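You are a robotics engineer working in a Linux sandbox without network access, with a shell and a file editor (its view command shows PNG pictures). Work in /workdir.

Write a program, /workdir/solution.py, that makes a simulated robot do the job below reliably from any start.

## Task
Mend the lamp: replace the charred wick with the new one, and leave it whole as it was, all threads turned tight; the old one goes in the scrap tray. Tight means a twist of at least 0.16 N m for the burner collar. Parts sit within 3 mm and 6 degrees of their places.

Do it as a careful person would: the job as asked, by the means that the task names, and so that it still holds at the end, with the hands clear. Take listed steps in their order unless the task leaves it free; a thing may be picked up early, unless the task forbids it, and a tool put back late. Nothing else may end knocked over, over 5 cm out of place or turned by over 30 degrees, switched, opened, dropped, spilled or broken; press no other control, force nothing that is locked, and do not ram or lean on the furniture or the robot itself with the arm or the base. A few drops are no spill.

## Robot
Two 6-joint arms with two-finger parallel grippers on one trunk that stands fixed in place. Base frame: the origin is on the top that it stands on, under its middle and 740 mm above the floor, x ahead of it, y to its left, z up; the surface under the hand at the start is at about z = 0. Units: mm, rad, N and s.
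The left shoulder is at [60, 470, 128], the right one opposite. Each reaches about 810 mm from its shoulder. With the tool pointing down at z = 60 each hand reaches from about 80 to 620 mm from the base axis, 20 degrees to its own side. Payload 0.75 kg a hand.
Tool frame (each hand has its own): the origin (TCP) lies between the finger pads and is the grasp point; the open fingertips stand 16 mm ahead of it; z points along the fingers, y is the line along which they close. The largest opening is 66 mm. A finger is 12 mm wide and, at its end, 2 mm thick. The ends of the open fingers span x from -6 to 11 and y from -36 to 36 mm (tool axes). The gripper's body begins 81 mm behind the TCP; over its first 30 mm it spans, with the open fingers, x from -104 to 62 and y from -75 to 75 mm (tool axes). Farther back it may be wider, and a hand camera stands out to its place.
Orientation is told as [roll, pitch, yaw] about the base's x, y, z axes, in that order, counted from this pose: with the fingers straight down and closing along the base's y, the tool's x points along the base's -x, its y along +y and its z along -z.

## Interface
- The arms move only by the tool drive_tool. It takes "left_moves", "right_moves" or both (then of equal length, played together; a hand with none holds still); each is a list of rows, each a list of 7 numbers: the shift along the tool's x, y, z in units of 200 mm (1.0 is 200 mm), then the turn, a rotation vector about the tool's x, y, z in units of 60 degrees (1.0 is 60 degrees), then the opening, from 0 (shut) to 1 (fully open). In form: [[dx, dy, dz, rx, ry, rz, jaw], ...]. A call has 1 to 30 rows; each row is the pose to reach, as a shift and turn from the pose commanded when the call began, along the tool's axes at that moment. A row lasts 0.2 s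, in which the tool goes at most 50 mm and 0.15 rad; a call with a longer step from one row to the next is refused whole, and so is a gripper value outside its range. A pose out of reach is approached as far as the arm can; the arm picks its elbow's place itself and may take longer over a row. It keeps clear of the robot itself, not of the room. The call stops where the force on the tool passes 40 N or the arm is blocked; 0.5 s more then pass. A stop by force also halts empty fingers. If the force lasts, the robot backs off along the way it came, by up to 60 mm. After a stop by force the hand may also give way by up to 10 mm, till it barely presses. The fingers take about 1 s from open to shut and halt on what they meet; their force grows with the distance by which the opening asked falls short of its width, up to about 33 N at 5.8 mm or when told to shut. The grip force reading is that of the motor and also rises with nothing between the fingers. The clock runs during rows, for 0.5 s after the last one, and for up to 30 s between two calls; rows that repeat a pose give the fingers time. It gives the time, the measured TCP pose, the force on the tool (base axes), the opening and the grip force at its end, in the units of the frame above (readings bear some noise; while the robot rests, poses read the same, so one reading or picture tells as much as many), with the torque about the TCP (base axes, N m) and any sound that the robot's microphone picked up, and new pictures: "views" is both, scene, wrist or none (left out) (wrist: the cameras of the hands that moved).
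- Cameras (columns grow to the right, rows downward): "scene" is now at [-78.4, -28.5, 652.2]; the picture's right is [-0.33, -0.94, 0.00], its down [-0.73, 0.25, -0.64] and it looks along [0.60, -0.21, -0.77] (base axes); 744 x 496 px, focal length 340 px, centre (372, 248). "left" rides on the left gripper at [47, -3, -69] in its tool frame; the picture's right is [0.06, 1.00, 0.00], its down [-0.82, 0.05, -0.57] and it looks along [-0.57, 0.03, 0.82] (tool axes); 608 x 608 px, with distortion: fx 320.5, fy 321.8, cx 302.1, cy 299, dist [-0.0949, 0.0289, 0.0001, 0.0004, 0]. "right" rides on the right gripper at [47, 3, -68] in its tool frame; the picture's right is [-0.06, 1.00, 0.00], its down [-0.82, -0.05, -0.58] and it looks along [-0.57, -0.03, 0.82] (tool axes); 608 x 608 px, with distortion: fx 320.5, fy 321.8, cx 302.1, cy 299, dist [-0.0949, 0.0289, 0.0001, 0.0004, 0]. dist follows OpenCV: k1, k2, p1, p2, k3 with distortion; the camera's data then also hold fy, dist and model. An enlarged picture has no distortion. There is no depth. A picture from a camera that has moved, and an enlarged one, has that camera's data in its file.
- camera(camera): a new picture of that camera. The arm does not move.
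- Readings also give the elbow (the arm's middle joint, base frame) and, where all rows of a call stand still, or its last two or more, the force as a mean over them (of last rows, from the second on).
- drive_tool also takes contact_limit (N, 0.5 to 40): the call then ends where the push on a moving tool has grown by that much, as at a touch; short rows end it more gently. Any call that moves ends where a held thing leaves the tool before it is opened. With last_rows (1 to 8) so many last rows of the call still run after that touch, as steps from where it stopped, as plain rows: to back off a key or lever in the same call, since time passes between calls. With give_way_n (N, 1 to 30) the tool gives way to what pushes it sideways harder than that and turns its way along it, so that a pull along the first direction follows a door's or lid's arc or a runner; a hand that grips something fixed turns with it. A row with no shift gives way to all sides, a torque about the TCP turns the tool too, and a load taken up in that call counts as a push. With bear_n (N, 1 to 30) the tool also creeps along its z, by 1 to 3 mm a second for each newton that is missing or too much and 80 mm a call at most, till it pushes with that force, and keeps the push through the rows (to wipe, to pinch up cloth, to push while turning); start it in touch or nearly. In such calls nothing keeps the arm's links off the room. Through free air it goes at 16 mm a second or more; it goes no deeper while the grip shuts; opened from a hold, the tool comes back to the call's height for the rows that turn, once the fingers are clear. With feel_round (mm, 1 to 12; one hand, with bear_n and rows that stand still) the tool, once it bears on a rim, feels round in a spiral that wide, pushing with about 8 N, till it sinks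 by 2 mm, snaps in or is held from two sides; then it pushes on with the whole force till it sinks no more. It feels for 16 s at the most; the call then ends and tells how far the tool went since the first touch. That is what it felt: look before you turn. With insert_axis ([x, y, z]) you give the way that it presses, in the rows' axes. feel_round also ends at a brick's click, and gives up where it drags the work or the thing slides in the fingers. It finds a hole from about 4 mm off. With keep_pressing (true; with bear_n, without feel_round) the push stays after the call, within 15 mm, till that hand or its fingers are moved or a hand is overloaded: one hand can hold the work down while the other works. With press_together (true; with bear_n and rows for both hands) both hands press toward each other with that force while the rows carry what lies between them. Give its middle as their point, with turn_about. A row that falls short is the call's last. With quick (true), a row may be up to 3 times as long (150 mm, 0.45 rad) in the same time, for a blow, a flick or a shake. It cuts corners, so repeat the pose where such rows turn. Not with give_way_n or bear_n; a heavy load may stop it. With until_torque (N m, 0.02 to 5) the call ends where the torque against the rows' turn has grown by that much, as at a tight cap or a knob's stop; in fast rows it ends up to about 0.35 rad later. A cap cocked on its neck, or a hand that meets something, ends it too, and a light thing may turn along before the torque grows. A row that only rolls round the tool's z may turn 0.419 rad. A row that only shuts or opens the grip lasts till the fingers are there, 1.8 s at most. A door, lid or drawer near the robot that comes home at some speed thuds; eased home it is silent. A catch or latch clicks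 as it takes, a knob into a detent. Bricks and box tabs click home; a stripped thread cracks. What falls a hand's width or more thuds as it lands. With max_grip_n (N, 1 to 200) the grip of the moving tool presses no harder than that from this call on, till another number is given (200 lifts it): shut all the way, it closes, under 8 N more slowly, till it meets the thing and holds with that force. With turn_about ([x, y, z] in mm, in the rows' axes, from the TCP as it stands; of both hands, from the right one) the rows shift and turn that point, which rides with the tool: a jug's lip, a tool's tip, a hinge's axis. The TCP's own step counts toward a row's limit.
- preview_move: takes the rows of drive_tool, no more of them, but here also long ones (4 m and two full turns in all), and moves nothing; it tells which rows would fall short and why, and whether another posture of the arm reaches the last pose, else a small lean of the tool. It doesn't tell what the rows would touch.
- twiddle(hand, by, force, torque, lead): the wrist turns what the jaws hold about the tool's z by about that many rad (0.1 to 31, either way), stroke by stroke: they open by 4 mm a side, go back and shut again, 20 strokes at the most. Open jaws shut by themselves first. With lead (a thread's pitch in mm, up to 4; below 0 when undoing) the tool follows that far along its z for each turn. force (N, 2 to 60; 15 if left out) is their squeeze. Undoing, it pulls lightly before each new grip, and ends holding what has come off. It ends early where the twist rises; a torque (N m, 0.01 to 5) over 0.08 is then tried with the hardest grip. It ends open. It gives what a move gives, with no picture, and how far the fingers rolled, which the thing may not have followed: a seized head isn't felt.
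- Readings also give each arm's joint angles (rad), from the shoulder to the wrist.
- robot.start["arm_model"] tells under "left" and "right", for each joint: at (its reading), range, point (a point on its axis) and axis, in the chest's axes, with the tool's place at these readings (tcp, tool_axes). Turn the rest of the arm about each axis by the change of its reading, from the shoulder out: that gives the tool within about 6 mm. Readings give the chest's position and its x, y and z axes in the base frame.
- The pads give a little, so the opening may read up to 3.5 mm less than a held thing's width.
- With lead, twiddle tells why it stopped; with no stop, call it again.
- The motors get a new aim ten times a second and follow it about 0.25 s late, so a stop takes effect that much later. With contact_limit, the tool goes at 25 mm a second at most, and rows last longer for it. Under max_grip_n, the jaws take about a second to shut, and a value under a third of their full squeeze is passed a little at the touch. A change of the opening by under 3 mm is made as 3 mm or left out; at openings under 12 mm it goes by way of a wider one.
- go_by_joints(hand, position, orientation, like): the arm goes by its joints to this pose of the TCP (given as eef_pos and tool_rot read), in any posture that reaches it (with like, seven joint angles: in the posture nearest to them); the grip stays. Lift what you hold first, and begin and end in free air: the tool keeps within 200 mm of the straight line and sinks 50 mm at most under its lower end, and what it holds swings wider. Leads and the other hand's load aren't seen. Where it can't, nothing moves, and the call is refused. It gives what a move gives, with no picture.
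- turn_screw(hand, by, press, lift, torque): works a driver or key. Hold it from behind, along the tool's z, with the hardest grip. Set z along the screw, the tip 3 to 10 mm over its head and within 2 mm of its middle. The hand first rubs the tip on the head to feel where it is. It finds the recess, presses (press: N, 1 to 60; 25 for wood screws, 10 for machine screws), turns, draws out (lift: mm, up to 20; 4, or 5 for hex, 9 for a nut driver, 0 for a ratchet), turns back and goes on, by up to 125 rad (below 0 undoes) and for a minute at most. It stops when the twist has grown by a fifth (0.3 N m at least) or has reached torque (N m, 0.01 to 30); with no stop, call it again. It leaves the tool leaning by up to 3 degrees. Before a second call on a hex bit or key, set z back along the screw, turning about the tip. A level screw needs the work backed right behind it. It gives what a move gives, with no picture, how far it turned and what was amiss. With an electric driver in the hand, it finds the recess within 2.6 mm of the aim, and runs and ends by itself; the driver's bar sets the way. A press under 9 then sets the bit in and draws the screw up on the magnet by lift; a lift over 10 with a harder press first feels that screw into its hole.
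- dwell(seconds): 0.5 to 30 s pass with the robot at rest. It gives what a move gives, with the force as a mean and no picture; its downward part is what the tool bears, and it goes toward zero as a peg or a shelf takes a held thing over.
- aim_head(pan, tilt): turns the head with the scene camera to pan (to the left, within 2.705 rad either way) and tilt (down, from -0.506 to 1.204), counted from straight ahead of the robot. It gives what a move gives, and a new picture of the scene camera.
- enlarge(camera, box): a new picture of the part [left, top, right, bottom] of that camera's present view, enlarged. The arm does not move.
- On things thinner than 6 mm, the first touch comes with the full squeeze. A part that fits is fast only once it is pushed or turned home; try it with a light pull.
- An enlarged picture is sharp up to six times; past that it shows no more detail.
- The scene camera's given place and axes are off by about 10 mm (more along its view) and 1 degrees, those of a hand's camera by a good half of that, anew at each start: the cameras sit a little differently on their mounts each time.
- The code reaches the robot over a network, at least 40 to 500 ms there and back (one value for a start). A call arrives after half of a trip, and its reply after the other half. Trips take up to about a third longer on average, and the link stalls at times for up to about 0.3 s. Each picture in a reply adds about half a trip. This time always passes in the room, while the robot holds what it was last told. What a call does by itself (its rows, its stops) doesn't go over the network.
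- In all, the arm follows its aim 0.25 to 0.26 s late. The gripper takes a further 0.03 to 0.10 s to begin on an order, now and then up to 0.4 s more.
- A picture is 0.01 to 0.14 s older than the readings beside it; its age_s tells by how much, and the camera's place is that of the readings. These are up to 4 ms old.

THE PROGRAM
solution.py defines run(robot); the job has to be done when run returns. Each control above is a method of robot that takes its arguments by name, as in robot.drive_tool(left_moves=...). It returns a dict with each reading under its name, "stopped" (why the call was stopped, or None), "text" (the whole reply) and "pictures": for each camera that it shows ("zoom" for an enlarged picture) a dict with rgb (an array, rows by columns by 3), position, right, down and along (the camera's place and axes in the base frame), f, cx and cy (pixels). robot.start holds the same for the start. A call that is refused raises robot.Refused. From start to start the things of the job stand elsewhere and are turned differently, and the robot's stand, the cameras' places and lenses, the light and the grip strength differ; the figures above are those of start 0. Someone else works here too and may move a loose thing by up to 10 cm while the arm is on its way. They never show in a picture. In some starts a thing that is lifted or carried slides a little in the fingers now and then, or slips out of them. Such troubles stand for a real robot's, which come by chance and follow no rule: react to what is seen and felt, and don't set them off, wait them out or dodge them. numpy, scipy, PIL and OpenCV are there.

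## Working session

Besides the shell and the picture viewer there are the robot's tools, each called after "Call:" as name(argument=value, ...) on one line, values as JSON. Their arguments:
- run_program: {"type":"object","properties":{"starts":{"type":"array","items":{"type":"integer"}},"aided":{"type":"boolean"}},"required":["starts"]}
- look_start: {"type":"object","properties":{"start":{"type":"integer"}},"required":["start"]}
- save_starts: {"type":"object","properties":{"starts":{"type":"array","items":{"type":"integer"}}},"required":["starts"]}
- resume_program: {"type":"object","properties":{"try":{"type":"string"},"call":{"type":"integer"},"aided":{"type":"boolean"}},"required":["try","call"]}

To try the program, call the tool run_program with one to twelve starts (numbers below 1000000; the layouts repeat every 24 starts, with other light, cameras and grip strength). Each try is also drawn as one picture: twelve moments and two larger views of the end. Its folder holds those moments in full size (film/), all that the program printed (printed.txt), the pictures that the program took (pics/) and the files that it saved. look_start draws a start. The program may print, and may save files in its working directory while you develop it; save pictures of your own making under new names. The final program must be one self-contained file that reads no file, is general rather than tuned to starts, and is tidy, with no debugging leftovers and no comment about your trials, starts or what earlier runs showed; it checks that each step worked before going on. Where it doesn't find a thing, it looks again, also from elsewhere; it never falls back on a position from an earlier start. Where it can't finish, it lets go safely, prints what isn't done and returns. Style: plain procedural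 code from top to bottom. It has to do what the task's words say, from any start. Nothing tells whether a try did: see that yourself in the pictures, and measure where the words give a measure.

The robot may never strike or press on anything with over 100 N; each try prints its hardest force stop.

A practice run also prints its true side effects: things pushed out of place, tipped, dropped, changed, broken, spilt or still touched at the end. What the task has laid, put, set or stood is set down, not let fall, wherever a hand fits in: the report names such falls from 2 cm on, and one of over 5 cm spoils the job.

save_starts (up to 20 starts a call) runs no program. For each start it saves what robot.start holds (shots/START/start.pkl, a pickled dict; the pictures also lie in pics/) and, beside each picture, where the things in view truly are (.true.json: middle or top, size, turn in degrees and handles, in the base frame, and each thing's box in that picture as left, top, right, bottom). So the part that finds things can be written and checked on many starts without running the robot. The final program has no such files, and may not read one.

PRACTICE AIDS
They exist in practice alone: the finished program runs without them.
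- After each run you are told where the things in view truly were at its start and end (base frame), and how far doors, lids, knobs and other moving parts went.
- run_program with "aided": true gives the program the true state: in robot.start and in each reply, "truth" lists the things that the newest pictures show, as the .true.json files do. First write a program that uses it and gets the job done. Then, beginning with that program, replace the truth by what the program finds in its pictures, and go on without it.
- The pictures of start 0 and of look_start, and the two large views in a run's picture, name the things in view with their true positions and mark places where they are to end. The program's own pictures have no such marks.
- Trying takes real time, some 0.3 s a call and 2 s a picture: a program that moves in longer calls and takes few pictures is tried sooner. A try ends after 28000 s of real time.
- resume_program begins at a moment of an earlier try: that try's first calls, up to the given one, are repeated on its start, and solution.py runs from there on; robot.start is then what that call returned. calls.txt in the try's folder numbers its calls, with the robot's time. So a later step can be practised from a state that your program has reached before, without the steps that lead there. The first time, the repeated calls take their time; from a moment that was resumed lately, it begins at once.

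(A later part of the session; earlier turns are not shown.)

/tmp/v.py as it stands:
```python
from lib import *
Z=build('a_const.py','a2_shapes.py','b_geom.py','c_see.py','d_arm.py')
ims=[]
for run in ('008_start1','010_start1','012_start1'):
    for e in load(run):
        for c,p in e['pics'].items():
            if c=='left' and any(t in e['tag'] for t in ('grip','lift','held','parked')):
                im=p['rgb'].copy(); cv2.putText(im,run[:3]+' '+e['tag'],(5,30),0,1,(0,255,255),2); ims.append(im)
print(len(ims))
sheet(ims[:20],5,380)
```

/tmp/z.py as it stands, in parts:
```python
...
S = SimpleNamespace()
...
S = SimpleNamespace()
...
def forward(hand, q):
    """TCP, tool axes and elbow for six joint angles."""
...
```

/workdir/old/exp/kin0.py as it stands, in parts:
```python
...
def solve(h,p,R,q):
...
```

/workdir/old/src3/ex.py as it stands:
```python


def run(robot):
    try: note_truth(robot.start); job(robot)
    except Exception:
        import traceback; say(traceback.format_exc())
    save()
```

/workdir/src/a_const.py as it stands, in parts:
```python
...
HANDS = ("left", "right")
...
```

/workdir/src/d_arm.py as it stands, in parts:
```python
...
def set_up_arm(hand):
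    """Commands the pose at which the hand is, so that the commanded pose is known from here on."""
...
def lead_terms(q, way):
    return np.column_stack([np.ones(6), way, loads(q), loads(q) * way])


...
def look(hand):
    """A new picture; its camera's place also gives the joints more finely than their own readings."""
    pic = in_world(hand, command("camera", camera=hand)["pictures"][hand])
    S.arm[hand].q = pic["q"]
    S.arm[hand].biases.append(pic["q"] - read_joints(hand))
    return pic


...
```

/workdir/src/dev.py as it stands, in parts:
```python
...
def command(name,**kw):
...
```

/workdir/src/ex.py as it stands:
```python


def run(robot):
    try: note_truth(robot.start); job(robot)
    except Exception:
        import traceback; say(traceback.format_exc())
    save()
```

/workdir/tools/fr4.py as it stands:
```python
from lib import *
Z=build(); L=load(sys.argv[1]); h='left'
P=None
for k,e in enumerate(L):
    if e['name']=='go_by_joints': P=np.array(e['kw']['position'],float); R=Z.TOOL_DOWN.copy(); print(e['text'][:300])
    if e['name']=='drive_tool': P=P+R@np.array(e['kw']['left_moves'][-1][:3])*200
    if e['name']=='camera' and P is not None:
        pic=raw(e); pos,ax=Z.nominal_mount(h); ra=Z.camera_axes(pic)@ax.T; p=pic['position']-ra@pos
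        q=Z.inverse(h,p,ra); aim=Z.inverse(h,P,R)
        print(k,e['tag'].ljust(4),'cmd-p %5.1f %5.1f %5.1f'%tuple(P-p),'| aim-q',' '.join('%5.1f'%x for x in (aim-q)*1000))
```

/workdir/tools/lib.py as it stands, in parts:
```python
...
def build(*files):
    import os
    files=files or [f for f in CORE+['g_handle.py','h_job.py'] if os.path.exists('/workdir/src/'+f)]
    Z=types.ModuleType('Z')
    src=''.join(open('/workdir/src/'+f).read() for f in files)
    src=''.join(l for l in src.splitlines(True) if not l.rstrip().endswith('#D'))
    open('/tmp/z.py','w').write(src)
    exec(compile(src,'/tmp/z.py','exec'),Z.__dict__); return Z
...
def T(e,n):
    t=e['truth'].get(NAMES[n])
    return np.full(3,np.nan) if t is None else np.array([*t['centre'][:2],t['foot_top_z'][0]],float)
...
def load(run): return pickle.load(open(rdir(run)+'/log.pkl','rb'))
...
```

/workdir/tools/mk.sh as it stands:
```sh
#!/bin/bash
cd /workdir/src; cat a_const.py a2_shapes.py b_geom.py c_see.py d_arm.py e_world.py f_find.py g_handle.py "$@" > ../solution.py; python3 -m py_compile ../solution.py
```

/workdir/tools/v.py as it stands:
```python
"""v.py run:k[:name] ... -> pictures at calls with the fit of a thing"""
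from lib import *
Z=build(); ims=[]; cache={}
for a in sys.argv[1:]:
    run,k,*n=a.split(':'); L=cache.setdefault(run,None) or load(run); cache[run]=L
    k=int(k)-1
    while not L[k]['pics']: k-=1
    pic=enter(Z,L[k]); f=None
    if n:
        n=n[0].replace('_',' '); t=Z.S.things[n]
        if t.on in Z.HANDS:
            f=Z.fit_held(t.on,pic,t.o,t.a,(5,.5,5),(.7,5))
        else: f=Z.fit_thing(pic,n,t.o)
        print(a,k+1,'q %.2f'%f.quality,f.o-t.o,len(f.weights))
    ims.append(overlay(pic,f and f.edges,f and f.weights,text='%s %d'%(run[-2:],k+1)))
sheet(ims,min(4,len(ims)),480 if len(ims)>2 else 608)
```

```bash
cd /workdir; tail -42 runs/018_start26/say.txt | head -30 | cut -c1-190; echo; awk -F'[][ ]' '$2>=190 && $2<=240' runs/018_start28/say.txt | grep -v "miss\|find" | cut -c1-170
```

```text
[312 534s] load collar q 0.66/0.65 [ 0.1 0.1 -0. ] 0.2  w 53.60 [223.5 55.6 159.9] true [231  55 159] y-96 t0
[314 537s] host 0.74 [-0.1 -0.1 0.2] 0.65
[314 537s] load collar q 0.64/0.65 [ 0.1 0.2 -0. ] 0.2  w 53.60 [222.8 56.5 152.1] true [230  56 151] y-96 t1
[314 537s] steer collar 151.00 miss [-1.3 -1.  0.5] [222.7 56.6 170. ] F [ 4.3 -11.5  1.6] Tz -0.03 spin 2.1 lag 3 w 53.60 17.00
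[316 540s] host 0.74 [ 0.  0.2 -0.1] 0.50
[316 540s] load collar q 0.65/0.65 [ 0.2 0.2 -0. ] 0.3  w 53.60 [223.6 57.8 146.3] true [231  57 145] y-96 t0
[316 540s] steer collar 145.50 miss [-0.5 0.6 0.3] [223.6 57.9 164.2] F [ 0.4 -1.4 3.2] Tz 0.01 spin 2.3 lag 1 w 53.60 17.20
[318 542s] host 0.76 [-0.1 -0.4 -0.2] 0.63
[318 542s] load collar q 0.65/0.65 [ 0.2 0.2 -0. ] 0.2  w 53.60 [223.7 57.2 145.1] true [231  57 144] y-96 t0
[318 542s] steer collar 145.50 miss [-0.2 -0. -0.7] [223.7 57.2 163. ] F [-4.4 8.4 -3.8] Tz 0.02 spin 2.3 lag -6 w 53.60 17.10
[320 545s] host 0.77 [-0.1 0.5 0.1] 0.28
[320 545s] load collar q 0.69/0.65 [ 0.1 0.2 -0. ] 0.3  w 53.60 [224.3 57.6 137.1] true [231  57 136] y-95 t1
[320 545s] steer collar 136.50 miss [0.3 0.9 0.2] [224.2 57.7 155. ] F [ 0.8 -1.3 3.1] Tz -0.05 spin 1.9 lag -1 w 53.60 17.20
[322 547s] host 0.81 [-0.  0.1 0.3] 0.40
[322 547s] load collar q 0.69/0.65 [ 0.1 0.2 -0. ] 0.2  w 53.60 [224.2 55.3 137.6] true [231  55 137] y-95 t0
[322 547s] steer collar 136.50 miss [ 0.2 -1.8 0.4] [224.2 55.3 155.5] F [-3.  8.2 -3.5] Tz 0.03 spin 1.9 lag 4 w 53.60 17.10
[324 549s] host 0.82 [ 0.3 -0.4 0.1] 0.52
[324 549s] load collar q 0.69/0.65 [ 0.1 0.2 -0. ] 0.3  w 53.60 [223.8 56.4 136.3] true [231  56 135] y-96 t0
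[324 549s] steer collar 136.50 miss [-0.2 -0.6 -1. ] [223.8 56.4 154.2] F [ 5.7 -13.  1.4] Tz 0.03 spin 2.4 lag 0 w 53.60 17.20
[326 552s] host 0.80 [-0.1 0.1 0. ] 0.60
[326 552s] load collar q 0.71/0.65 [ 0.1 0.2 -0. ] 0.2  w 53.60 [223.4 57.5 128.4] true [231  57 127] y-96 t1
[326 552s] steer collar 127.50 miss [-0.5 0.3 0. ] [223.3 57.5 146.3] F [ 0.2 -2.1 2.7] Tz -0.02 spin 2.1 lag -6 w 53.60 16.50
[328 555s] host 0.82 [-0. -0.1 -0.2] 0.54
[328 555s] load collar q 0.70/0.65 [-1.5 0.2 -0.5] 11.3 SLID w 53.60 [224.2 55.6 123.7] true [230  58 116] y-96 t13
[328 555s] steer collar 118.45 miss [ 1.1 -2.6 5.2] [224.1 55.9 141.6] F [ 3.6 -7.3 12.4] Tz -0.02 spin 2.1 lag -2 w 53.60 17.20
[328 555s] Traceback (most recent call last):
  File "solution.py", line 1430, in run
    try: note_truth(robot.start); job(robot)
                                  ~~~^^^^^^^
  File "solution.py", line 1443, in job

[192 329s] on host collar 0.73 h 89.63 aside 0.26 lean 0.23 true [319 123  90] y143 t0
[194 334s] undo 6 0.05 true [319 123  90] y163 t0 true [319 123   0] y-92 t0 [325. 130.8 108.9] F [ 6.4 -8.6 0.1] Tz -0.05 spin 87.5 lag -1 w 53.30 17.70
[197 336s] took collar w 53.20 [-0.4 -0.2 19. ] tight [0.1 0.1 0.1] 0.5 q 0.72 loose [0.1 0.2 0.1] 0.5 true [319 123  89] y-107 t1
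[198 341s] STOPPED drive_tool stopped in row 13 (left hand): the held thing left the tool; the commanded pose is now the measured one
[198 341s] TROUBLE the left arm was stopped: stopped in row 13 (left hand): the held thing left the tool; the commanded pose is now the measured one
[200 345s] true [319 123  90] y-104 t0
[200 345s] PLAN collar None left 0 None [360. 400.  0.]
[215 364s] on host collar 0.46 h 87.39 aside 0.51 lean 0.55 true [319 123  90] y-104 t0
[217 368s] break 0.07 true [319 123  90] y-103 t0 true [319 123   0] y-92 t0 [325.4 131. 105.1] F [ 0.3 -1.4 0.3] Tz -0.07 spin 107.0 lag -9 w 53.10 29.50
[218 370s] break 0.12 true [319 123  90] y-103 t0 true [319 123   0] y-92 t0 [325.4 131. 105.1] F [ 1.1 -0.6 -0.3] Tz -0.12 spin 106.2 lag -12 w 53.10 30.10
[219 371s] break 0.25 true [319 123  90] y-103 t0 true [319 123   0] y-92 t0 [325.4 131. 105.1] F [ 0. -1.1 0.4] Tz -0.25 spin 106.0 lag -28 w 53.10 29.90
[220 372s] break 0.37 true [319 123  90] y-103 t0 true [319 123   0] y-92 t0 [325.4 131. 105.1] F [ 3.1 -3.1 0.9] Tz -0.37 spin 106.0 lag -45 w 53.10 29.90
[221 374s] break 0.46 true [319 123  90] y-103 t0 true [319 123   0] y-92 t0 [325.1 131.5 104.5] F [ 3.6 -3.5 1.2] Tz -0.46 spin 105.5 lag -54 w 53.10 29.70
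[222 375s] break 0.43 true [319 123  90] y-103 t0 true [319 123   0] y-92 t0 [324.4 130.9 104.5] F [ 2.6 -2.5 0.2] Tz -0.43 spin 104.2 lag -48 w 53.10 30.10
[223 376s] break 0.42 true [319 123  90] y-103 t0 true [319 123   0] y-92 t0 [324.2 130.8 104.5] F [ 0.8 -0.4 0.6] Tz -0.42 spin 103.4 lag -52 w 53.00 29.30
[224 377s] break 0.38 true [319 123  90] y-103 t0 true [319 123   0] y-92 t0 [324. 130.6 104.5] F [ 0.5 -0.2 0.4] Tz -0.38 spin 101.6 lag -38 w 52.90 29.50
[225 378s] break 0.33 true [319 123  90] y-103 t0 true [319 123   0] y-92 t0 [323.7 130.4 104.5] F [0.6 0. 0. ] Tz -0.33 spin 100.8 lag -41 w 52.80 28.50
[226 380s] break 0.26 true [319 123  90] y-103 t0 true [319 123   0] y-92 t0 [323.5 130.3 104.5] F [ 0.4 -0.6 -0.1] Tz -0.26 spin 99.5 lag -36 w 52.70 28.20
[227 382s] undo 0 0.68 true [319 123  90] y-102 t0 true [319 123   0] y-91 t0 [325.7 131.4 105.4] F [ 2.  1.8 -0.1] Tz -0.68 spin 81.6 lag -73 w 52.90 30.00
[228 385s] STOPPED drive_tool stopped in row 9 (left hand): the held thing left the tool; the commanded pose is now the measured one
[228 385s] TROUBLE the left arm was stopped: stopped in row 9 (left hand): the held thing left the tool; the commanded pose is now the measured one
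[230 390s] true [326  99  90] y-92 t0
[230 390s] PLAN collar None left 0 None [360. 400.  0.]
```

```bash
cd /workdir/tools; python3 v.py 018_start26:324 018_start26:326 018_start26:328 018_start28:196 018_start28:203 018_start28:226 018_start28:233 018_start28:404 && echo ok
```

```text
ok
```

View /workdir/view/a.png

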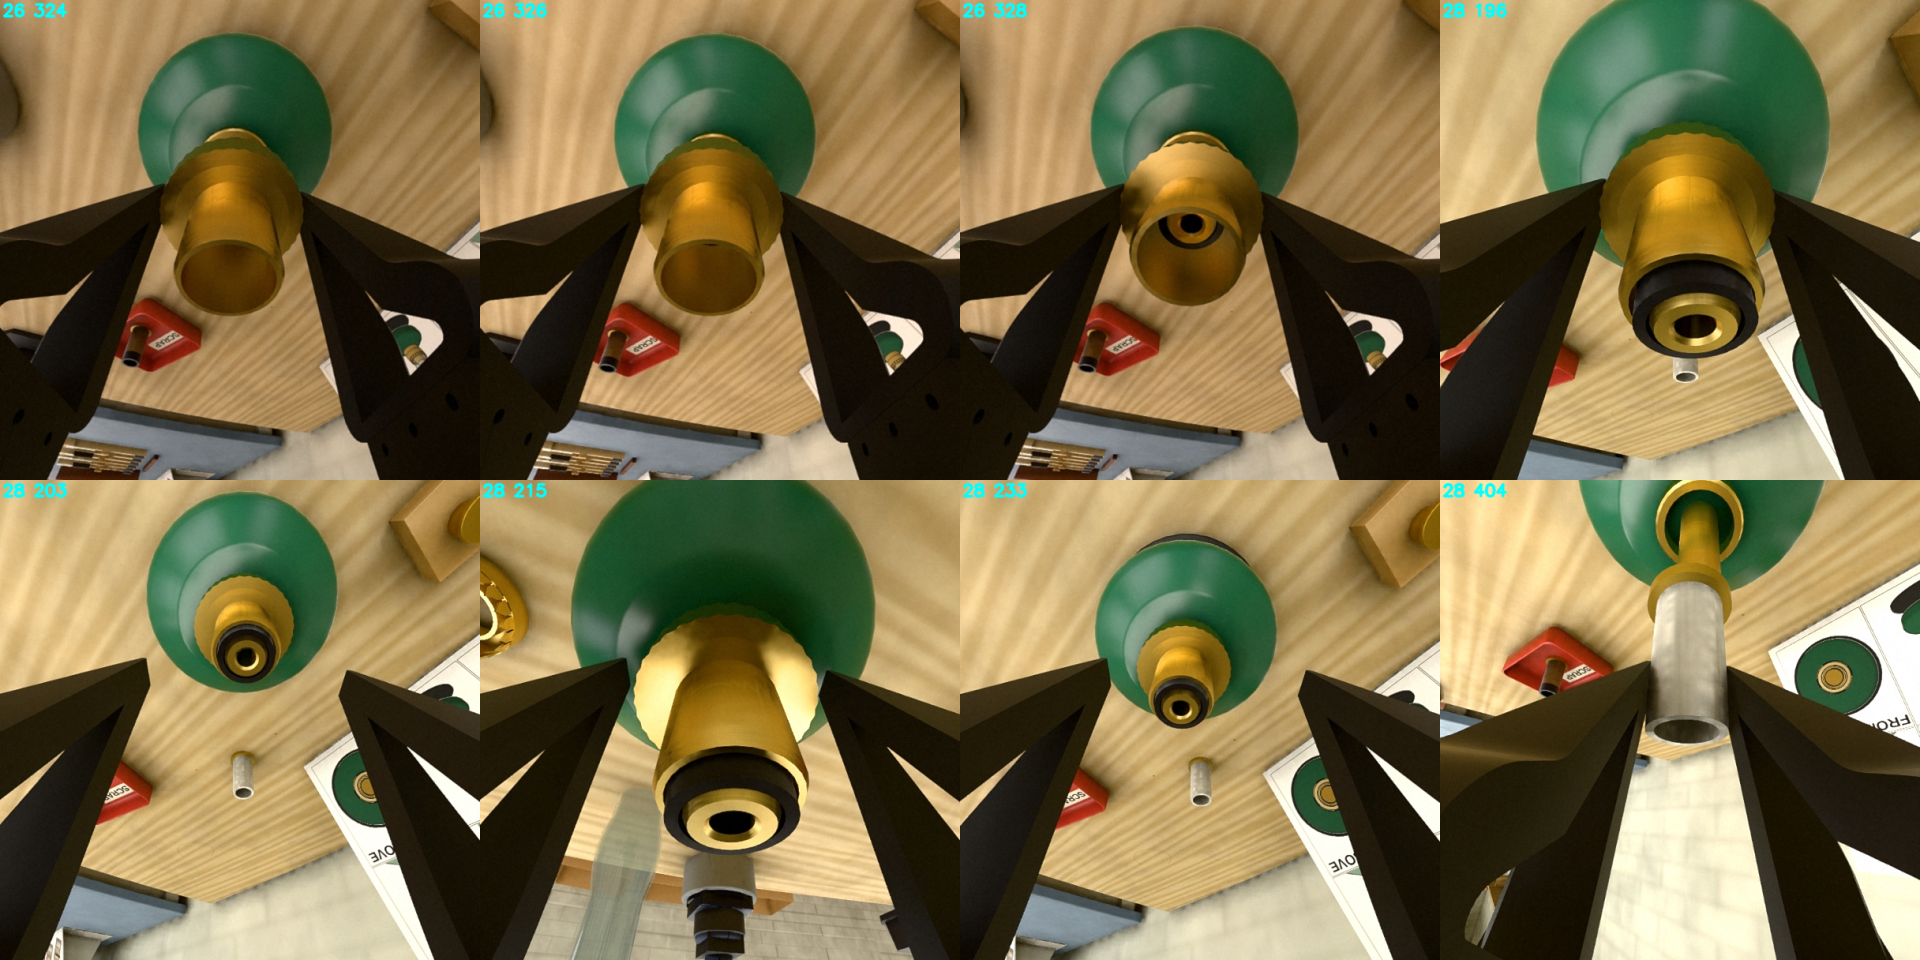

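```bash
cd /workdir/tools; cat > stops.py <<'E'
from lib import *
for run in sys.argv[1:]:
    L=load(run)
    for k,e in enumerate(L):
        if e['state'].get('stopped'):
            h=next(x for x in e['kw'] if x.endswith('_moves'))[:-6]; r=e['state']; b=L[k-1]['state']
            n=[n for n,t in e['S']['things'].items() if t.on==h]
            print(run,k+1,e['chain'][:40],len(e['kw'][h+'_moves']),'rows',r['stopped'][:18],n,'z',b[h+'_eef_pos'][2],'->',r[h+'_eef_pos'][2],'t %.1f'%(r['t']-b['t']),'F',r[h+'_wrist_force'],'w',b[h+'_grip_width'],r[h+'_grip_width'],[l for l in e['text'].split('\n') if 'sound' in l.lower() or 'heard' in l.lower()])
E
python3 stops.py 018_start28 016_start24 015_start24 014_start24; cd ..; awk -F'[][ ]' '$2>=240 && $2<=275' runs/018_start28/say.txt | grep -v "miss\|find" | sed 's/\[[-0-9. ]*\] F/F/' | cut -c1-150; awk -F'[][ ]' '$2>=380 && $2<=416' runs/018_start28/say.txt | grep -v "find\|host" | cut -c1-150; grep -v "^$" runs/018_start28/printed.txt | tail -5; ls runs/018_start28
```

```text
018_start28 198 send<follow<move<lift<pick<bring<job 15 rows stopped in row 13  ['collar'] z 110.6 -> 177.5 t 5.1 F [-0.9, 0.9, -1.3] w 53.2 19.5 []
018_start28 228 send<roll<unscrew<pick<bring<job 12 rows stopped in row 9 ( [] z 106.4 -> 107.1 t 2.9 F [-1.1, -0.1, -1.4] w 52.9 0.0 []
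016_start24 208 send<follow<travel<put<bring<job 20 rows stopped in row 4 ( ['collar'] z 183.8 -> 226.7 t 2.3 F [-7.2, 9.2, -5.6] w 53.5 23.3 []
014_start24 66 send<follow<move<lift<pick<bring<job 17 rows stopped in row 8 ( ['gallery'] z 120.2 -> 156.0 t 3.4 F [-5.6, 9.3, -0.2] w 56.9 24.2 []
[245 412s] on host collar 0.45 h 87.32 aside 0.58 lean 0.53 true [326  99  90] y-92 t0
[247 416s] break 0.06 true [326 100  90] y-92 t0 true [326  99   0] y-72 t0 F [ 7.1 -8.8 -0.4] Tz -0.06 spin 107.0 lag -12 w 51.80 29.80
[248 417s] break 0.03 true [326 100  90] y-90 t0 true [326 100   0] y-72 t0 F [ 5.6 -7.6 0. ] Tz -0.03 spin 105.6 lag -6 w 51.80 29.80
[249 419s] break 0.05 true [326 100  90] y-89 t0 true [326 100   0] y-72 t0 F [ 6.8 -8.8 -0.2] Tz -0.05 spin 104.7 lag -7 w 51.80 30.00
[250 420s] break 0.04 true [326 100  90] y-88 t0 true [326 100   0] y-72 t0 F [ 5.7 -7.9 0. ] Tz -0.04 spin 103.8 lag -8 w 51.80 29.30
[251 421s] break 0.01 true [326 100  90] y-87 t0 true [326 100   0] y-72 t0 F [ 4. -4.8 -0.7] Tz -0.01 spin 102.7 lag -7 w 51.70 29.70
[252 422s] break 0.02 true [326 100  90] y-86 t0 true [326 100   0] y-72 t0 F [ 4.9 -5.2 0. ] Tz -0.02 spin 101.5 lag -4 w 51.70 30.20
[253 424s] break 0.02 true [326 100  90] y-85 t0 true [326 100   0] y-72 t0 F [ 4.1 -5.6 0.5] Tz -0.02 spin 100.7 lag -6 w 51.70 29.80
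[254 425s] break 0.01 true [326 100  90] y-84 t0 true [326 100   0] y-72 t0 F [ 5.4 -7.1 -0.7] Tz -0.01 spin 99.6 lag -6 w 51.70 29.90
[255 426s] break 0.02 true [326 100  90] y-83 t0 true [326 100   0] y-72 t0 F [ 6. -6.3 -0.4] Tz -0.02 spin 98.7 lag -6 w 51.70 29.80
[256 428s] break 0.01 true [326 100  91] y-82 t0 true [326 100   0] y-72 t0 F [ 5.5 -7.6 0.2] Tz -0.01 spin 97.6 lag -6 w 51.70 29.90
[257 430s] undo 0 0.03 true [326 100  91] y-62 t0 true [326 100   0] y-72 t0 F [ 6.4 -7.5 0.8] Tz -0.03 spin 77.5 lag -3 w 51.70 29.90
[264 442s] on host collar 0.55 h 89.24 aside 0.21 lean 0.79 true [326 100  90] y128 t0
[266 446s] undo 1 -0.01 true [327  99  90] y147 t0 true [326 100   0] y-72 t0 F [ 2.4 -3.3 1.1] Tz 0.01 spin 87.7 lag -3 w 52.60 17.80
[271 456s] on host collar 0.74 h 89.39 aside 0.07 lean 0.04 true [327 100  90] y-14 t0
[273 460s] undo 2 0.02 true [327  99  90] y5 t0 true [326 100   0] y-72 t0 F [ 2.1 -2.  4.2] Tz -0.02 spin 87.8 lag -10 w 53.60 17.10
[381 645s]   miss [ 1.5 -0.5 1.9]
[383 647s]   miss [ 1.6 -0.9 0.2]
[385 649s]   miss [-3.1 0.4 -3.2]
[387 651s]   miss [ 0.5 0.1 -0.5]
[389 655s] took new wick w 24.10 [22.1 3.3 45.1] tight [-0.1 0.3 0. ] 0.3 q 0.20 loose [-0.2 0.5 0.4] 1.3 true [454 -31   0] y16 t0
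[391 659s] load new wick q 0.24/0.22 [-0.5 0.1 0.6] 0.2  w 24.10 [466.3 -22.4 54. ] true [455 -32  54] y16 t1
[394 663s] load new wick q 0.23/0.22 [-0.4 0.  0.3] 0.0  w 24.10 [330.5 108.2 157.3] true [321  98 157] y44 t0
[396 666s] load new wick q 0.23/0.22 [-0.7 -0.1 0.6] 0.3  w 24.10 [332.4 108.2 150. ] true [323  98 150] y44 t0
[396 666s] steer new wick 151.00 miss [-0.7 0.1 -1.9] [327.9 109.4 200.1] F [-2.5 1.  0.2] Tz -0.03 spin -2.4 lag 0 w 24.10 11.10
[398 669s] load new wick q 0.24/0.22 [-0.8 -0.1 0.4] 0.7  w 24.10 [332.6 108.6 145.7] true [323  99 145] y44 t0
[398 669s] steer new wick 145.50 miss [-0.4 0.6 -0.8] [328.3 109.7 195.8] F [-0.7 -0.4 3.8] Tz -0.05 spin -2.5 lag -0 w 24.10 11.00
[400 671s] load new wick q 0.24/0.22 [-0.8 -0.1 0.9] 0.1  w 24.10 [334.4 107.3 148.3] true [325  97 148] y44 t1
[400 671s] steer new wick 145.50 miss [ 1.5 -0.9 1.7] [329.8 108.5 198.4] F [-4.6 6.5 -4. ] Tz 0.00 spin -2.5 lag 3 w 24.10 11.00
[402 673s] load new wick q 0.24/0.22 [-0.9 -0.1 0.6] 0.6  w 24.10 [333.5 108.7 147.3] true [324  98 147] y44 t0
[402 673s] steer new wick 145.50 miss [0.5 0.5 0.9] [329. 109.6 197.4] F [ 4.2 -4.1 0.9] Tz -0.01 spin -2.6 lag 7 w 24.10 11.40
[404 676s] load new wick q 0.23/0.22 [-0.5 -0.  0.1] 0.6  w 24.10 [333.9 106.3 141.2] true [325  96 141] y43 t0
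[404 676s] steer new wick 136.50 miss [ 1. -1.7 3.8] [329.5 107.5 191.3] F [0.3 0.4 9.3] Tz 0.03 spin -1.7 lag -7 w 24.10 11.30
[404 676s] RIM new wick 141 0
[407 680s] load new wick q 0.24/0.22 [-0.8 -0.1 0.4] 0.9  w 24.10 [332.7 108.7 147.1] true [324  99 147] y44 t0
[407 680s] steer new wick 145.50 miss [-0.2 0.6 0.6] [328.4 109.8 197.3] F [ 5.3 -5.8 -3. ] Tz -0.02 spin -2.4 lag -5 w 24.10 11.00
[409 682s] load new wick q 0.24/0.22 [-0.9 -0.1 0.4] 0.9  w 24.10 [332.9 108.8 146.8] true [324  99 146] y44 t0
[409 682s] steer new wick 145.50 miss [0.1 0.7 0.1] [328.4 109.7 196.9] F [-1.5 3.3 0.4] Tz 0.04 spin -2.3 lag -1 w 24.10 10.70
[411 685s] load new wick q 0.23/0.22 [-0.7 -0.  0.1] 0.9  w 24.10 [332. 108.1 145.6] true [323  98 145] y44 t1
[411 685s] steer new wick 145.50 miss [-1.1 -0.1 -0.8] [327.9 109. 195.8] F [-3.5 4.9 -2. ] Tz -0.02 spin -3.0 lag 6 w 24.10 11.10
[413 687s] load new wick q 0.23/0.22 [-0.6 -0.1 0.2] 0.8  w 24.10 [332. 107.9 145.9] true [323  98 146] y44 t1
[413 687s] steer new wick 145.50 miss [-0.8 -0.1 -0.5] [327.9 108.9 196. ] F [ 0. -1. -1.3] Tz 0.00 spin -2.0 lag -2 w 24.10 11.60
[415 690s] load new wick q 0.23/0.22 [-0.4 -0.2 0.2] 0.5  w 24.10 [333.6 106.2 141.2] true [324  97 141] y44 t0
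[415 690s] steer new wick 136.50 miss [ 0.7 -1.8 3.8] [328.9 107.7 191.2] F [ 1.6 -1.7 10.9] Tz 0.04 spin -1.9 lag -8 w 24.10 11.50
[415 690s] RIM new wick 141 0
calls.txt
end.pkl
film
film.png
log.pkl
pics
printed.txt
say.txt
solution.py
```

```bash
cd /workdir; awk -F'[][ ]' '$2>=371 && $2<=390' runs/018_start28/say.txt | grep "find" | cut -c1-150; grep "\] do \|on host collar\|tight " runs/018_start27/say.txt | sed 's/\[[-0-9. ]*\] F/F/' | cut -c1-120 | tail -42 | awk 'NR<20 || NR%5==0'; cd tools; python3 v.py 018_start28:375:new_wick 018_start28:379:new_wick 018_start28:387:new_wick 018_start28:391:new_wick && echo ok
```

```text
[371 625s] find right old wick 0.72 [-0.6 0.2 -0.3] [ 331.9 -193.   6.6] true [ 323 -202    4] y-63 t0
[375 637s] find left new wick 0.70 [ 5.4 0.9 -0.5] [464. -21.1 -0.5] true [457 -30   0] y14 t0
[377 640s] find left new wick 0.71 [-0.1 -0.2 0.1] [463.9 -21.3 -0.4] true [457 -30   0] y14 t0
[379 642s] find left new wick 0.76 [-0.1 0.2 0.3] [463.8 -21.1 -0.1] true [457 -30   0] y14 t0
[381 645s] find left new wick 0.75 [ 0. -0.1 0. ] [463.8 -21.2 -0.1] true [457 -30   0] y14 t0
[383 647s] find left new wick 0.75 [ 0.  0. -0.1] [463.9 -21.1 -0.2] true [457 -30   0] y14 t0
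[385 649s] find left new wick 0.74 [-0.1 0.1 0.1] [463.8 -21.  -0.1] true [457 -30   0] y14 t0
[387 651s] find left new wick 0.74 [ 0.1 -0.  0.1] [463.9 -21.1 -0.1] true [457 -30   0] y14 t0
[452 606s] tight 0.08 true [248 171  88] y127 t0 true [248 171   0] y-119 t0 F [ 2.2 -3.3 1. ] Tz 0.08 spin -30.3 lag 13
[454 607s] tight 0.11 true [248 171  88] y126 t0 true [248 171   0] y-119 t0 F [ 2.7 -2.9 0.6] Tz 0.11 spin -29.4 lag 16
[456 608s] tight 0.02 true [248 171  88] y125 t0 true [248 171   0] y-119 t0 F [ 5.1 -6.6 5.2] Tz 0.02 spin -28.0 lag 8 
[458 610s] tight 0.08 true [248 171  88] y124 t0 true [248 171   0] y-119 t0 F [ 2. -2.5 0.6] Tz 0.08 spin -27.0 lag 9 w
[460 611s] tight 0.07 true [248 171  88] y123 t0 true [248 171   0] y-119 t0 F [ 2.7 -3.3 0.4] Tz 0.07 spin -26.2 lag 13
[462 612s] tight 0.00 true [248 171  88] y122 t0 true [248 171   0] y-119 t0 F [ 4.4 -7.  5.8] Tz 0.00 spin -25.0 lag 9 
[464 614s] tight 0.00 true [248 171  88] y120 t0 true [248 171   0] y-119 t0 F [ 0.6 -1.2 -0.3] Tz 0.00 spin -23.5 lag 1
[466 615s] tight 0.08 true [248 171  88] y120 t0 true [248 171   0] y-119 t0 F [ 0. -3.3 -0.5] Tz 0.08 spin -23.0 lag 9 
[468 616s] tight 0.02 true [248 171  88] y119 t0 true [248 171   0] y-119 t0 F [ 1.4 -4.3 -0.7] Tz 0.02 spin -21.8 lag 6
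[470 618s] tight 0.02 true [248 171  88] y118 t0 true [248 171   0] y-119 t0 F [ 0.4 -2.7 -0.9] Tz 0.02 spin -20.9 lag 7
[472 619s] tight 0.13 true [248 171  88] y117 t0 true [248 171   0] y-119 t0 F [ 4.3 -7.  1.3] Tz 0.13 spin -20.5 lag 17
[474 620s] tight 0.07 true [248 171  88] y116 t0 true [248 171   0] y-119 t0 F [ 4. -6.3 1.9] Tz 0.07 spin -18.8 lag 5 w
[476 622s] tight 0.07 true [248 171  88] y115 t0 true [248 171   0] y-119 t0 F [ 3.5 -7.2 1. ] Tz 0.07 spin -18.4 lag 16
[478 623s] tight 0.11 true [248 171  88] y114 t0 true [248 171   0] y-119 t0 F [ 3.7 -6.7 1.6] Tz 0.11 spin -17.4 lag 16
[480 624s] tight 0.10 true [248 171  88] y113 t0 true [248 171   0] y-119 t0 F [ 3.4 -5.7 1.5] Tz 0.10 spin -16.4 lag 16
[482 625s] tight 0.00 true [248 171  88] y112 t0 true [248 171   0] y-119 t0 F [-0.1 -1.4 0.3] Tz 0.00 spin -15.1 lag 11
[484 627s] tight -0.01 true [248 171  88] y111 t0 true [248 171   0] y-119 t0 F [-0.2 0. -0.4] Tz -0.01 spin -13.7 lag 5
[486 628s] tight 0.03 true [248 171  88] y110 t0 true [248 171   0] y-119 t0 F [ 2. -3.3 0.1] Tz 0.03 spin -12.8 lag 5 w
[488 629s] tight 0.09 true [248 171  88] y109 t0 true [248 171   0] y-119 t0 F [ 1.6 -4.1 0.6] Tz 0.09 spin -12.2 lag 13
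[490 630s] tight 0.12 true [248 171  88] y108 t0 true [248 171   0] y-119 t0 F [ 2.2 -3.6 0.5] Tz 0.12 spin -11.3 lag 15
[500 637s] tight 0.02 true [248 171  88] y103 t0 true [248 171   0] y-119 t0 F [ 1. -2.6 0.3] Tz 0.02 spin -6.0 lag 10 w
[510 644s] tight 0.09 true [248 171  88] y98 t0 true [248 171   0] y-119 t0 F [ 2.8 -4.8 -0.4] Tz 0.09 spin -1.1 lag 11 
[520 650s] tight 0.09 true [248 171  88] y93 t0 true [248 171   0] y-119 t0 F [-1.1 1.6 1. ] Tz 0.09 spin 3.9 lag 11 w 5
[540 672s] took spreader w 27.60 [ 8.6 -1.3 40.7] tight [-0.1 1.4 -0.2] 0.1 q 0.64 loose [-0.2 1.5 -0.2] 0.3 true [401 2
018_start28:375:new_wick 375 q 0.12 [ 1.36 -0.13 -0.53] 260
018_start28:379:new_wick 379 q 0.75 [-0.11  0.19  0.27] 260
018_start28:387:new_wick 387 q 0.74 [ 0.1  -0.01  0.07] 260
018_start28:391:new_wick 391 q 0.23 [-0.43  0.25  0.69] 227
ok
```

View /workdir/view/a.png

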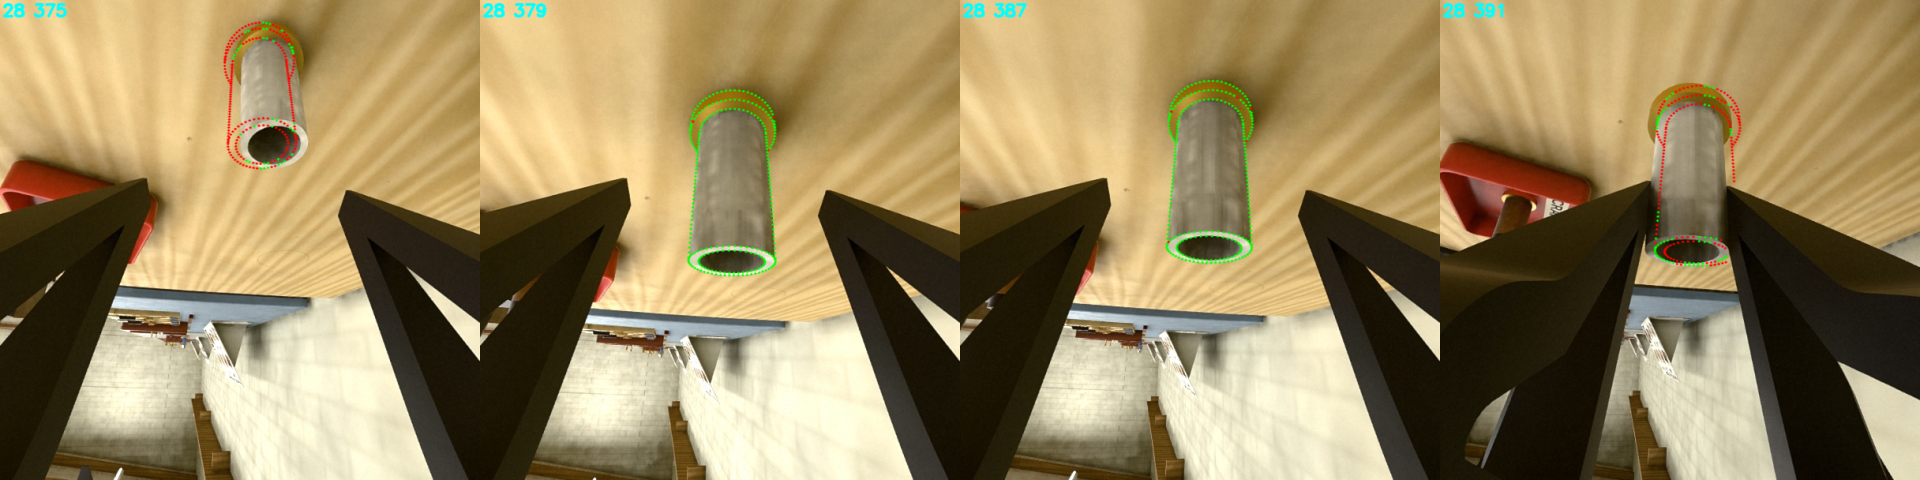

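```bash
cd /workdir/tools; cat > fr5.py <<'E'
from lib import *
Z=build()
for run in sys.argv[1:]:
    L=load(run); D={'left':[],'right':[]}; J=[]
    for k,e in enumerate(L[:-1]):
        if e['name']!='camera' or e['kw']['camera']=='scene': continue
        h=e['kw']['camera']; a=e['S']['arm'].get(h); b=L[k+1]['S']['arm'].get(h)
        if a is None or L[k-1]['name']!='drive_tool': continue
        if 'close_on' in L[k-1]['chain'] and L[k-2]['name']=='camera':
            q0=L[k-1]['S']['arm'][h].q; p0,R0,_=Z.forward(h,q0); p1,_,_=Z.forward(h,b.q); J.append(R0.T@(p1-p0))
        if a.lesson is not None:
            w=a.lesson[1]; D[h].append((b.q,a.aim-b.q,w,b.q-a.lesson[0],(Z.lead_terms(b.q,w)*a.lead).sum(1)))
    print(run,'closing shift',' '.join('(%.1f %.1f %.1f)'%tuple(j) for j in J))
    for h in D:
        if len(D[h])<20: continue
        q,z,w,mv,pred=(np.array(x) for x in zip(*D[h])); X=np.array([Z.lead_terms(a,b) for a,b in zip(q,w)])
        for j in (0,1,2,4,5):
            ok=(w[:,j]!=0)&(mv[:,j]*w[:,j]>.001); A=X[ok,j]; y=z[ok,j]*1000
            x=np.linalg.solve(A.T@A+np.eye(4)*.02,A.T@y)
            print('  ',h,'j%d'%(j+1),ok.sum(),x.round(1),'rms %.1f online %.1f'%((y-A@x).std(),(y-pred[ok,j]*1000).std()))
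E
python3 fr5.py 018_start25 018_start26 018_start27 018_start28
```

```text
018_start25 closing shift (0.5 -0.3 1.5) (-0.1 -0.1 0.2) (0.5 0.3 1.7) (2.5 -0.4 2.4) (1.7 -1.7 4.2) (0.1 0.1 0.4) (1.7 -1.0 1.9) (0.1 -0.5 -0.0) (0.6 -0.1 1.1)
   left j1 34 [-1.2  1.8  0.   0. ] rms 1.6 online 2.1
   left j2 78 [-17.6  12.1 -15.5   8.8] rms 1.9 online 2.4
   left j3 86 [ -8.3   6.9 -12.4   1.9] rms 3.0 online 3.5
   left j5 85 [0.2 2.3 2.8 7.8] rms 3.1 online 3.8
   left j6 61 [-1.3  2.2  0.   0. ] rms 3.6 online 3.8
018_start26 closing shift (0.2 -0.3 -0.5) (0.1 -0.1 0.4) (0.6 0.1 1.5) (-1.1 0.1 -3.6) (0.0 -0.4 -0.5) (-0.0 0.8 1.1)
   left j1 28 [1.9 2.5 0.  0. ] rms 1.8 online 2.4
   left j2 49 [-17.   10.9 -12.7   5. ] rms 3.7 online 4.3
   left j3 57 [-8.3  6.5 -3.9 -5.5] rms 6.1 online 7.1
   left j5 57 [ 2.   3.2 -4.  -3.9] rms 3.8 online 4.7
   left j6 44 [-0.1  1.9  0.   0. ] rms 4.3 online 5.2
018_start27 closing shift (-0.1 -0.5 -0.4) (0.3 0.9 0.8) (-0.0 1.4 -0.6) (-0.5 -0.5 -1.8) (0.9 -0.6 2.1) (0.2 0.1 0.8) (0.8 0.0 0.8) (1.2 1.3 1.3) (-0.9 -0.4 -0.7) (-0.4 -0.1 -0.3)
   left j1 68 [0.4 2.5 0.  0. ] rms 3.6 online 4.0
   left j2 92 [-19.2  12.6 -13.9   9.6] rms 3.3 online 3.9
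   left j3 109 [ -4.6   6.9 -12.   -9.1] rms 3.9 online 4.2
   left j5 98 [-1.4  2.5 -0.2 -1.5] rms 3.6 online 3.8
   left j6 75 [2.  1.5 0.  0. ] rms 4.7 online 5.3
018_start28 closing shift (0.4 -0.2 -0.3) (-0.3 -0.0 1.0) (0.7 1.3 2.8) (0.0 -0.6 -0.2) (0.6 -2.3 0.7)
   left j1 40 [-1.2  1.   0.   0. ] rms 1.9 online 3.0
   left j2 74 [-10.1  12.8  -7.5   8.8] rms 6.5 online 4.4
   left j3 82 [ -6.7   6.8 -13.9   2.4] rms 6.0 online 6.5
   left j5 79 [1.4 2.  2.2 2.7] rms 4.7 online 5.6
   left j6 57 [0.7 0.5 0.  0. ] rms 3.2 online 3.9
```

```bash
cd /workdir/src; cat > x3.py <<'E'
def job(robot):
    S.robot, S.readings, S.arm, S.things, S.leaflet = robot, robot.start, {}, {}, None
    for hand in HANDS: set_up_arm(hand)
    h='left'; J=[1.0]
    def step(tag,d,n=1,hold=0,**kw):
        TAG[0]=tag
        rows=[[*(np.array(d)*(k+1)/n/200).tolist(),0,0,0,J[0]] for k in range(n)]
        command('drive_tool',left_moves=rows+rows[-1:]*hold,views='none',**kw); look(h)
    TAG[0]='go'
    command('go_by_joints',hand=h,position=[560,450,150],orientation=[0,0,0.4]); look(h)
    step('z+',[0,0,20],5,1)
    for i in range(3): step('zero',[0,0,0])
    for i in range(3): step('hold',[0,0,0],1,12)
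    for i in range(2): TAG[0]='dwel'; command('dwell',seconds=4); look(h)
    for i in range(4): J[0]=i%2; step('jaw',[0,0,0])
    for i in range(4): J[0]=i%2; step('jawF',[0,0,0],max_grip_n=15)
    for i in range(22): step('z.4',[0,0,.4])
    for i in range(4): step('y2',[0,2,0])
    for i in range(16): step('y.4',[0,.4,0])
    for i in range(8): step('y.4h',[0,.4,0],1,8)
E
../tools/mk.sh dev.py ex.py x3.py; sed -i 's/R=Z.TOOL_DOWN.copy(); print(e\[.text.\]\[:300\])/R=Z.Rotation.from_euler("xyz",e["kw"]["orientation"]).as_matrix()@Z.TOOL_DOWN/; s/print(k,e\[.tag.\].ljust(4),.cmd-p %5.1f %5.1f %5.1f.%tuple(P-p),.| aim-q.,/print(e["tag"].ljust(4),"%.1f %.1f %.1f"%tuple(R.T@(P-p)),"|",/; s/%5.1f.%x/%.1f'"'"'%x/' ../tools/fr4.py; cat ../tools/fr4.py | tail -5
```

```text
    if e['name']=='drive_tool': P=P+R@np.array(e['kw']['left_moves'][-1][:3])*200
    if e['name']=='camera' and P is not None:
        pic=raw(e); pos,ax=Z.nominal_mount(h); ra=Z.camera_axes(pic)@ax.T; p=pic['position']-ra@pos
        q=Z.inverse(h,p,ra); aim=Z.inverse(h,P,R)
        print(e["tag"].ljust(4),"%.1f %.1f %.1f"%tuple(R.T@(P-p)),"|",' '.join('%.1f'%x for x in (aim-q)*1000))
```

Call:
run_program(starts=[26], aided=true)

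```text
start 26: the program ran to its end; ended at 151 s after 138 calls; force stops 0; side effects: none; picture: runs/019_start26/film.png
truly, at the start (base frame, mm): oil lamp base middle [231.0, 56.0, 71.0], turned -86.0 degrees; new wick middle [254.0, -74.0, 28.0], turned 91.0 degrees; flame spreader middle [231.0, 56.0, 142.0], turned -86.0 degrees; chimney gallery middle [231.0, 56.0, 111.0], turned -86.0 degrees; glass chimney middle [231.0, 56.0, 178.0], turned -86.0 degrees; burner collar middle [231.0, 56.0, 108.0], turned -86.0 degrees; charred wick middle [231.0, 56.0, 113.0], turned -86.0 degrees; scrap tray top [230.0, -264.0, 4.0], turned -115.0 degrees; spreader block middle [350.0, 220.0, 12.0], turned -90.0 degrees; scrap tray middle [230.0, -264.0, 15.0], turned -115.0 degrees; lamp leaflet middle [617.0, -32.0, 133.0], turned -87.0 degrees
truly, at the end (base frame, mm): oil lamp base middle [231.0, 56.0, 71.0], turned -86.0 degrees; new wick middle [254.0, -74.0, 28.0], turned 91.0 degrees; flame spreader middle [231.0, 56.0, 142.0], turned -86.0 degrees; chimney gallery middle [231.0, 56.0, 111.0], turned -86.0 degrees; glass chimney middle [231.0, 56.0, 178.0], turned -86.0 degrees; burner collar middle [231.0, 56.0, 108.0], turned -86.0 degrees; charred wick middle [231.0, 56.0, 113.0], turned -86.0 degrees; scrap tray top [230.0, -264.0, 4.0], turned -115.0 degrees; spreader block middle [350.0, 220.0, 12.0], turned -90.0 degrees; scrap tray middle [230.0, -264.0, 15.0], turned -115.0 degrees; lamp leaflet middle [617.0, -32.0, 133.0], turned -87.0 degrees
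```

```bash
cd /workdir/tools; python3 fr4.py 019
```

```text
go   0.2 -1.6 -3.7 | 3.0 -11.7 6.9 -0.0 -11.1 -3.2
z+   0.8 -1.1 -2.6 | 2.8 -12.4 11.9 -0.6 -12.5 -0.8
zero 0.6 -1.1 -3.2 | 2.8 -12.8 10.7 -0.6 -12.0 -0.8
zero 0.6 -1.1 -3.6 | 2.5 -13.9 11.2 -0.3 -12.4 -1.0
zero 0.4 -1.1 -4.1 | 2.5 -14.2 10.2 -0.4 -12.0 -0.9
hold 0.2 -1.2 -4.9 | 2.6 -15.0 8.6 -0.7 -11.2 -0.9
hold -0.1 -1.4 -5.6 | 2.7 -14.9 6.1 -0.6 -10.4 -0.5
hold -0.2 -1.4 -6.1 | 2.8 -15.7 5.7 -0.7 -10.2 -0.4
dwel -0.0 -1.3 -6.7 | 2.7 -17.8 7.4 -0.9 -11.1 -0.7
dwel -0.1 -1.3 -7.2 | 2.7 -18.5 6.8 -1.0 -10.7 -0.5
jaw  -0.1 -1.2 -7.4 | 2.4 -18.8 6.6 -0.8 -10.6 -0.8
jaw  -0.2 -1.1 -7.7 | 2.2 -19.2 6.4 -0.7 -10.5 -0.9
jaw  0.1 -1.1 -9.1 | 2.4 -18.7 0.7 -0.7 -2.4 -0.8
jaw  -0.3 -1.2 -9.2 | 2.1 -18.6 0.2 -0.4 -4.0 -1.0
jawF -0.0 -1.1 -9.5 | 2.0 -18.7 -0.7 -0.2 -1.3 -0.9
jawF -0.7 -1.4 -9.4 | 1.9 -18.2 -0.9 0.0 -4.7 -0.7
jawF -0.1 -1.0 -9.5 | 1.7 -18.2 -1.5 0.4 -0.8 -1.0
jawF -0.5 -1.4 -9.7 | 1.8 -18.5 -1.6 0.6 -3.1 -0.9
z.4  -0.5 -1.2 -9.2 | 1.5 -18.7 0.4 0.7 -4.9 -1.0
z.4  -0.5 -1.2 -8.8 | 1.5 -18.6 1.6 0.9 -6.2 -1.0
z.4  -0.5 -1.2 -8.5 | 1.5 -18.6 2.6 1.0 -7.4 -1.0
z.4  -0.4 -1.1 -8.3 | 1.2 -18.7 3.4 1.1 -7.6 -1.1
z.4  -0.4 -1.1 -8.1 | 1.2 -18.8 4.2 1.1 -8.6 -1.0
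z.4  -0.4 -0.8 -7.9 | 0.7 -18.0 3.8 1.0 -7.7 -2.6
z.4  -0.7 -0.6 -7.8 | 0.1 -17.9 3.9 1.2 -8.4 -3.2
z.4  -0.7 -0.6 -7.6 | 0.0 -18.0 4.7 1.2 -9.4 -3.1
z.4  -0.4 -0.5 -7.3 | -0.0 -17.7 5.1 1.5 -8.2 -3.1
z.4  -0.5 -0.6 -7.1 | -0.0 -17.4 5.3 1.6 -9.2 -3.2
z.4  0.4 -0.2 -7.2 | 0.1 -18.5 6.9 1.4 -6.3 -3.1
z.4  0.2 -0.1 -7.1 | -0.2 -18.5 7.2 1.5 -7.3 -3.2
z.4  0.1 -0.3 -7.6 | 0.0 -18.7 5.7 1.5 -6.2 -3.3
z.4  -0.0 -0.4 -7.6 | 0.0 -18.7 5.9 1.5 -7.2 -3.2
z.4  -0.2 -0.4 -7.5 | -0.0 -18.6 6.0 1.6 -8.0 -3.1
z.4  -0.2 -0.3 -7.3 | -0.2 -18.7 6.8 1.7 -9.1 -3.3
z.4  -0.3 -0.4 -7.1 | -0.3 -18.4 7.0 1.7 -9.8 -3.2
z.4  -0.4 -0.3 -6.9 | -0.4 -18.4 7.6 1.6 -10.6 -3.5
z.4  -0.3 -0.2 -6.7 | -0.6 -18.5 8.6 1.6 -11.0 -3.7
z.4  -0.5 -0.5 -7.4 | -0.4 -18.1 5.4 2.0 -9.1 -3.0
z.4  -0.3 -0.4 -7.9 | -0.4 -18.7 4.9 2.0 -7.0 -3.1
z.4  -0.3 -0.4 -7.9 | -0.4 -18.4 4.4 2.1 -6.2 -3.1
y2   -0.8 1.3 -9.5 | -3.9 -22.5 5.9 2.0 -6.4 -6.3
y2   -0.8 1.6 -11.4 | -4.3 -25.4 4.3 1.9 -4.2 -6.9
y2   -0.7 1.6 -11.8 | -4.5 -27.7 6.5 2.3 -5.9 -7.1
y2   -1.2 1.3 -14.8 | -4.1 -30.8 1.6 1.8 -2.3 -6.5
y.4  -1.4 1.1 -15.7 | -3.9 -30.9 -1.1 1.9 -0.4 -5.7
y.4  -1.4 1.5 -15.5 | -4.7 -30.8 -0.9 1.9 -0.1 -6.3
y.4  -2.0 1.2 -15.8 | -4.6 -30.4 -2.6 1.9 -1.1 -6.4
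y.4  -1.1 0.6 -15.9 | -2.6 -31.2 -1.4 1.5 0.2 -4.6
y.4  -1.1 0.9 -15.8 | -3.1 -31.3 -0.9 1.5 -0.1 -5.3
y.4  -1.3 1.1 -15.7 | -3.7 -31.1 -0.9 1.5 -0.3 -5.6
y.4  -1.4 1.5 -15.7 | -4.4 -31.3 -0.6 1.4 -0.2 -6.4
y.4  -1.1 0.4 -15.6 | -2.4 -30.5 -1.6 1.9 0.1 -4.8
y.4  -1.2 0.7 -15.4 | -3.0 -30.2 -1.3 1.8 -0.5 -5.4
y.4  -1.4 0.9 -15.3 | -3.5 -30.0 -1.4 1.8 -0.7 -6.1
y.4  -1.5 1.2 -15.2 | -4.2 -30.2 -0.8 1.8 -1.1 -6.9
y.4  -1.5 1.8 -15.1 | -5.2 -30.6 0.3 1.7 -1.5 -7.5
y.4  -1.4 1.8 -14.9 | -5.1 -30.7 0.8 1.7 -1.7 -7.1
y.4  -1.4 2.1 -14.6 | -5.7 -30.8 2.1 1.7 -2.3 -7.7
y.4  -1.2 1.5 -14.3 | -4.3 -30.4 2.4 1.5 -3.0 -6.5
y.4  -1.2 1.8 -14.3 | -4.9 -30.5 2.6 1.6 -2.9 -7.2
y.4h -2.0 1.8 -15.7 | -5.6 -30.9 -1.7 1.4 -1.3 -7.5
y.4h -2.0 1.5 -15.6 | -5.0 -29.8 -3.1 1.4 -0.1 -7.1
y.4h -2.0 1.5 -15.3 | -4.9 -29.0 -3.3 1.4 0.1 -6.9
y.4h -1.6 0.9 -14.8 | -3.6 -28.6 -2.2 1.5 -0.9 -6.0
y.4h -1.6 1.2 -14.4 | -4.2 -28.3 -1.7 1.5 -1.1 -6.7
y.4h -1.3 0.9 -14.4 | -3.3 -28.6 -1.1 1.4 -0.9 -5.8
y.4h -1.3 1.2 -14.1 | -3.8 -28.2 -0.7 1.4 -1.0 -6.5
y.4h -1.0 1.2 -13.5 | -3.6 -28.4 1.5 1.5 -1.9 -5.9
```

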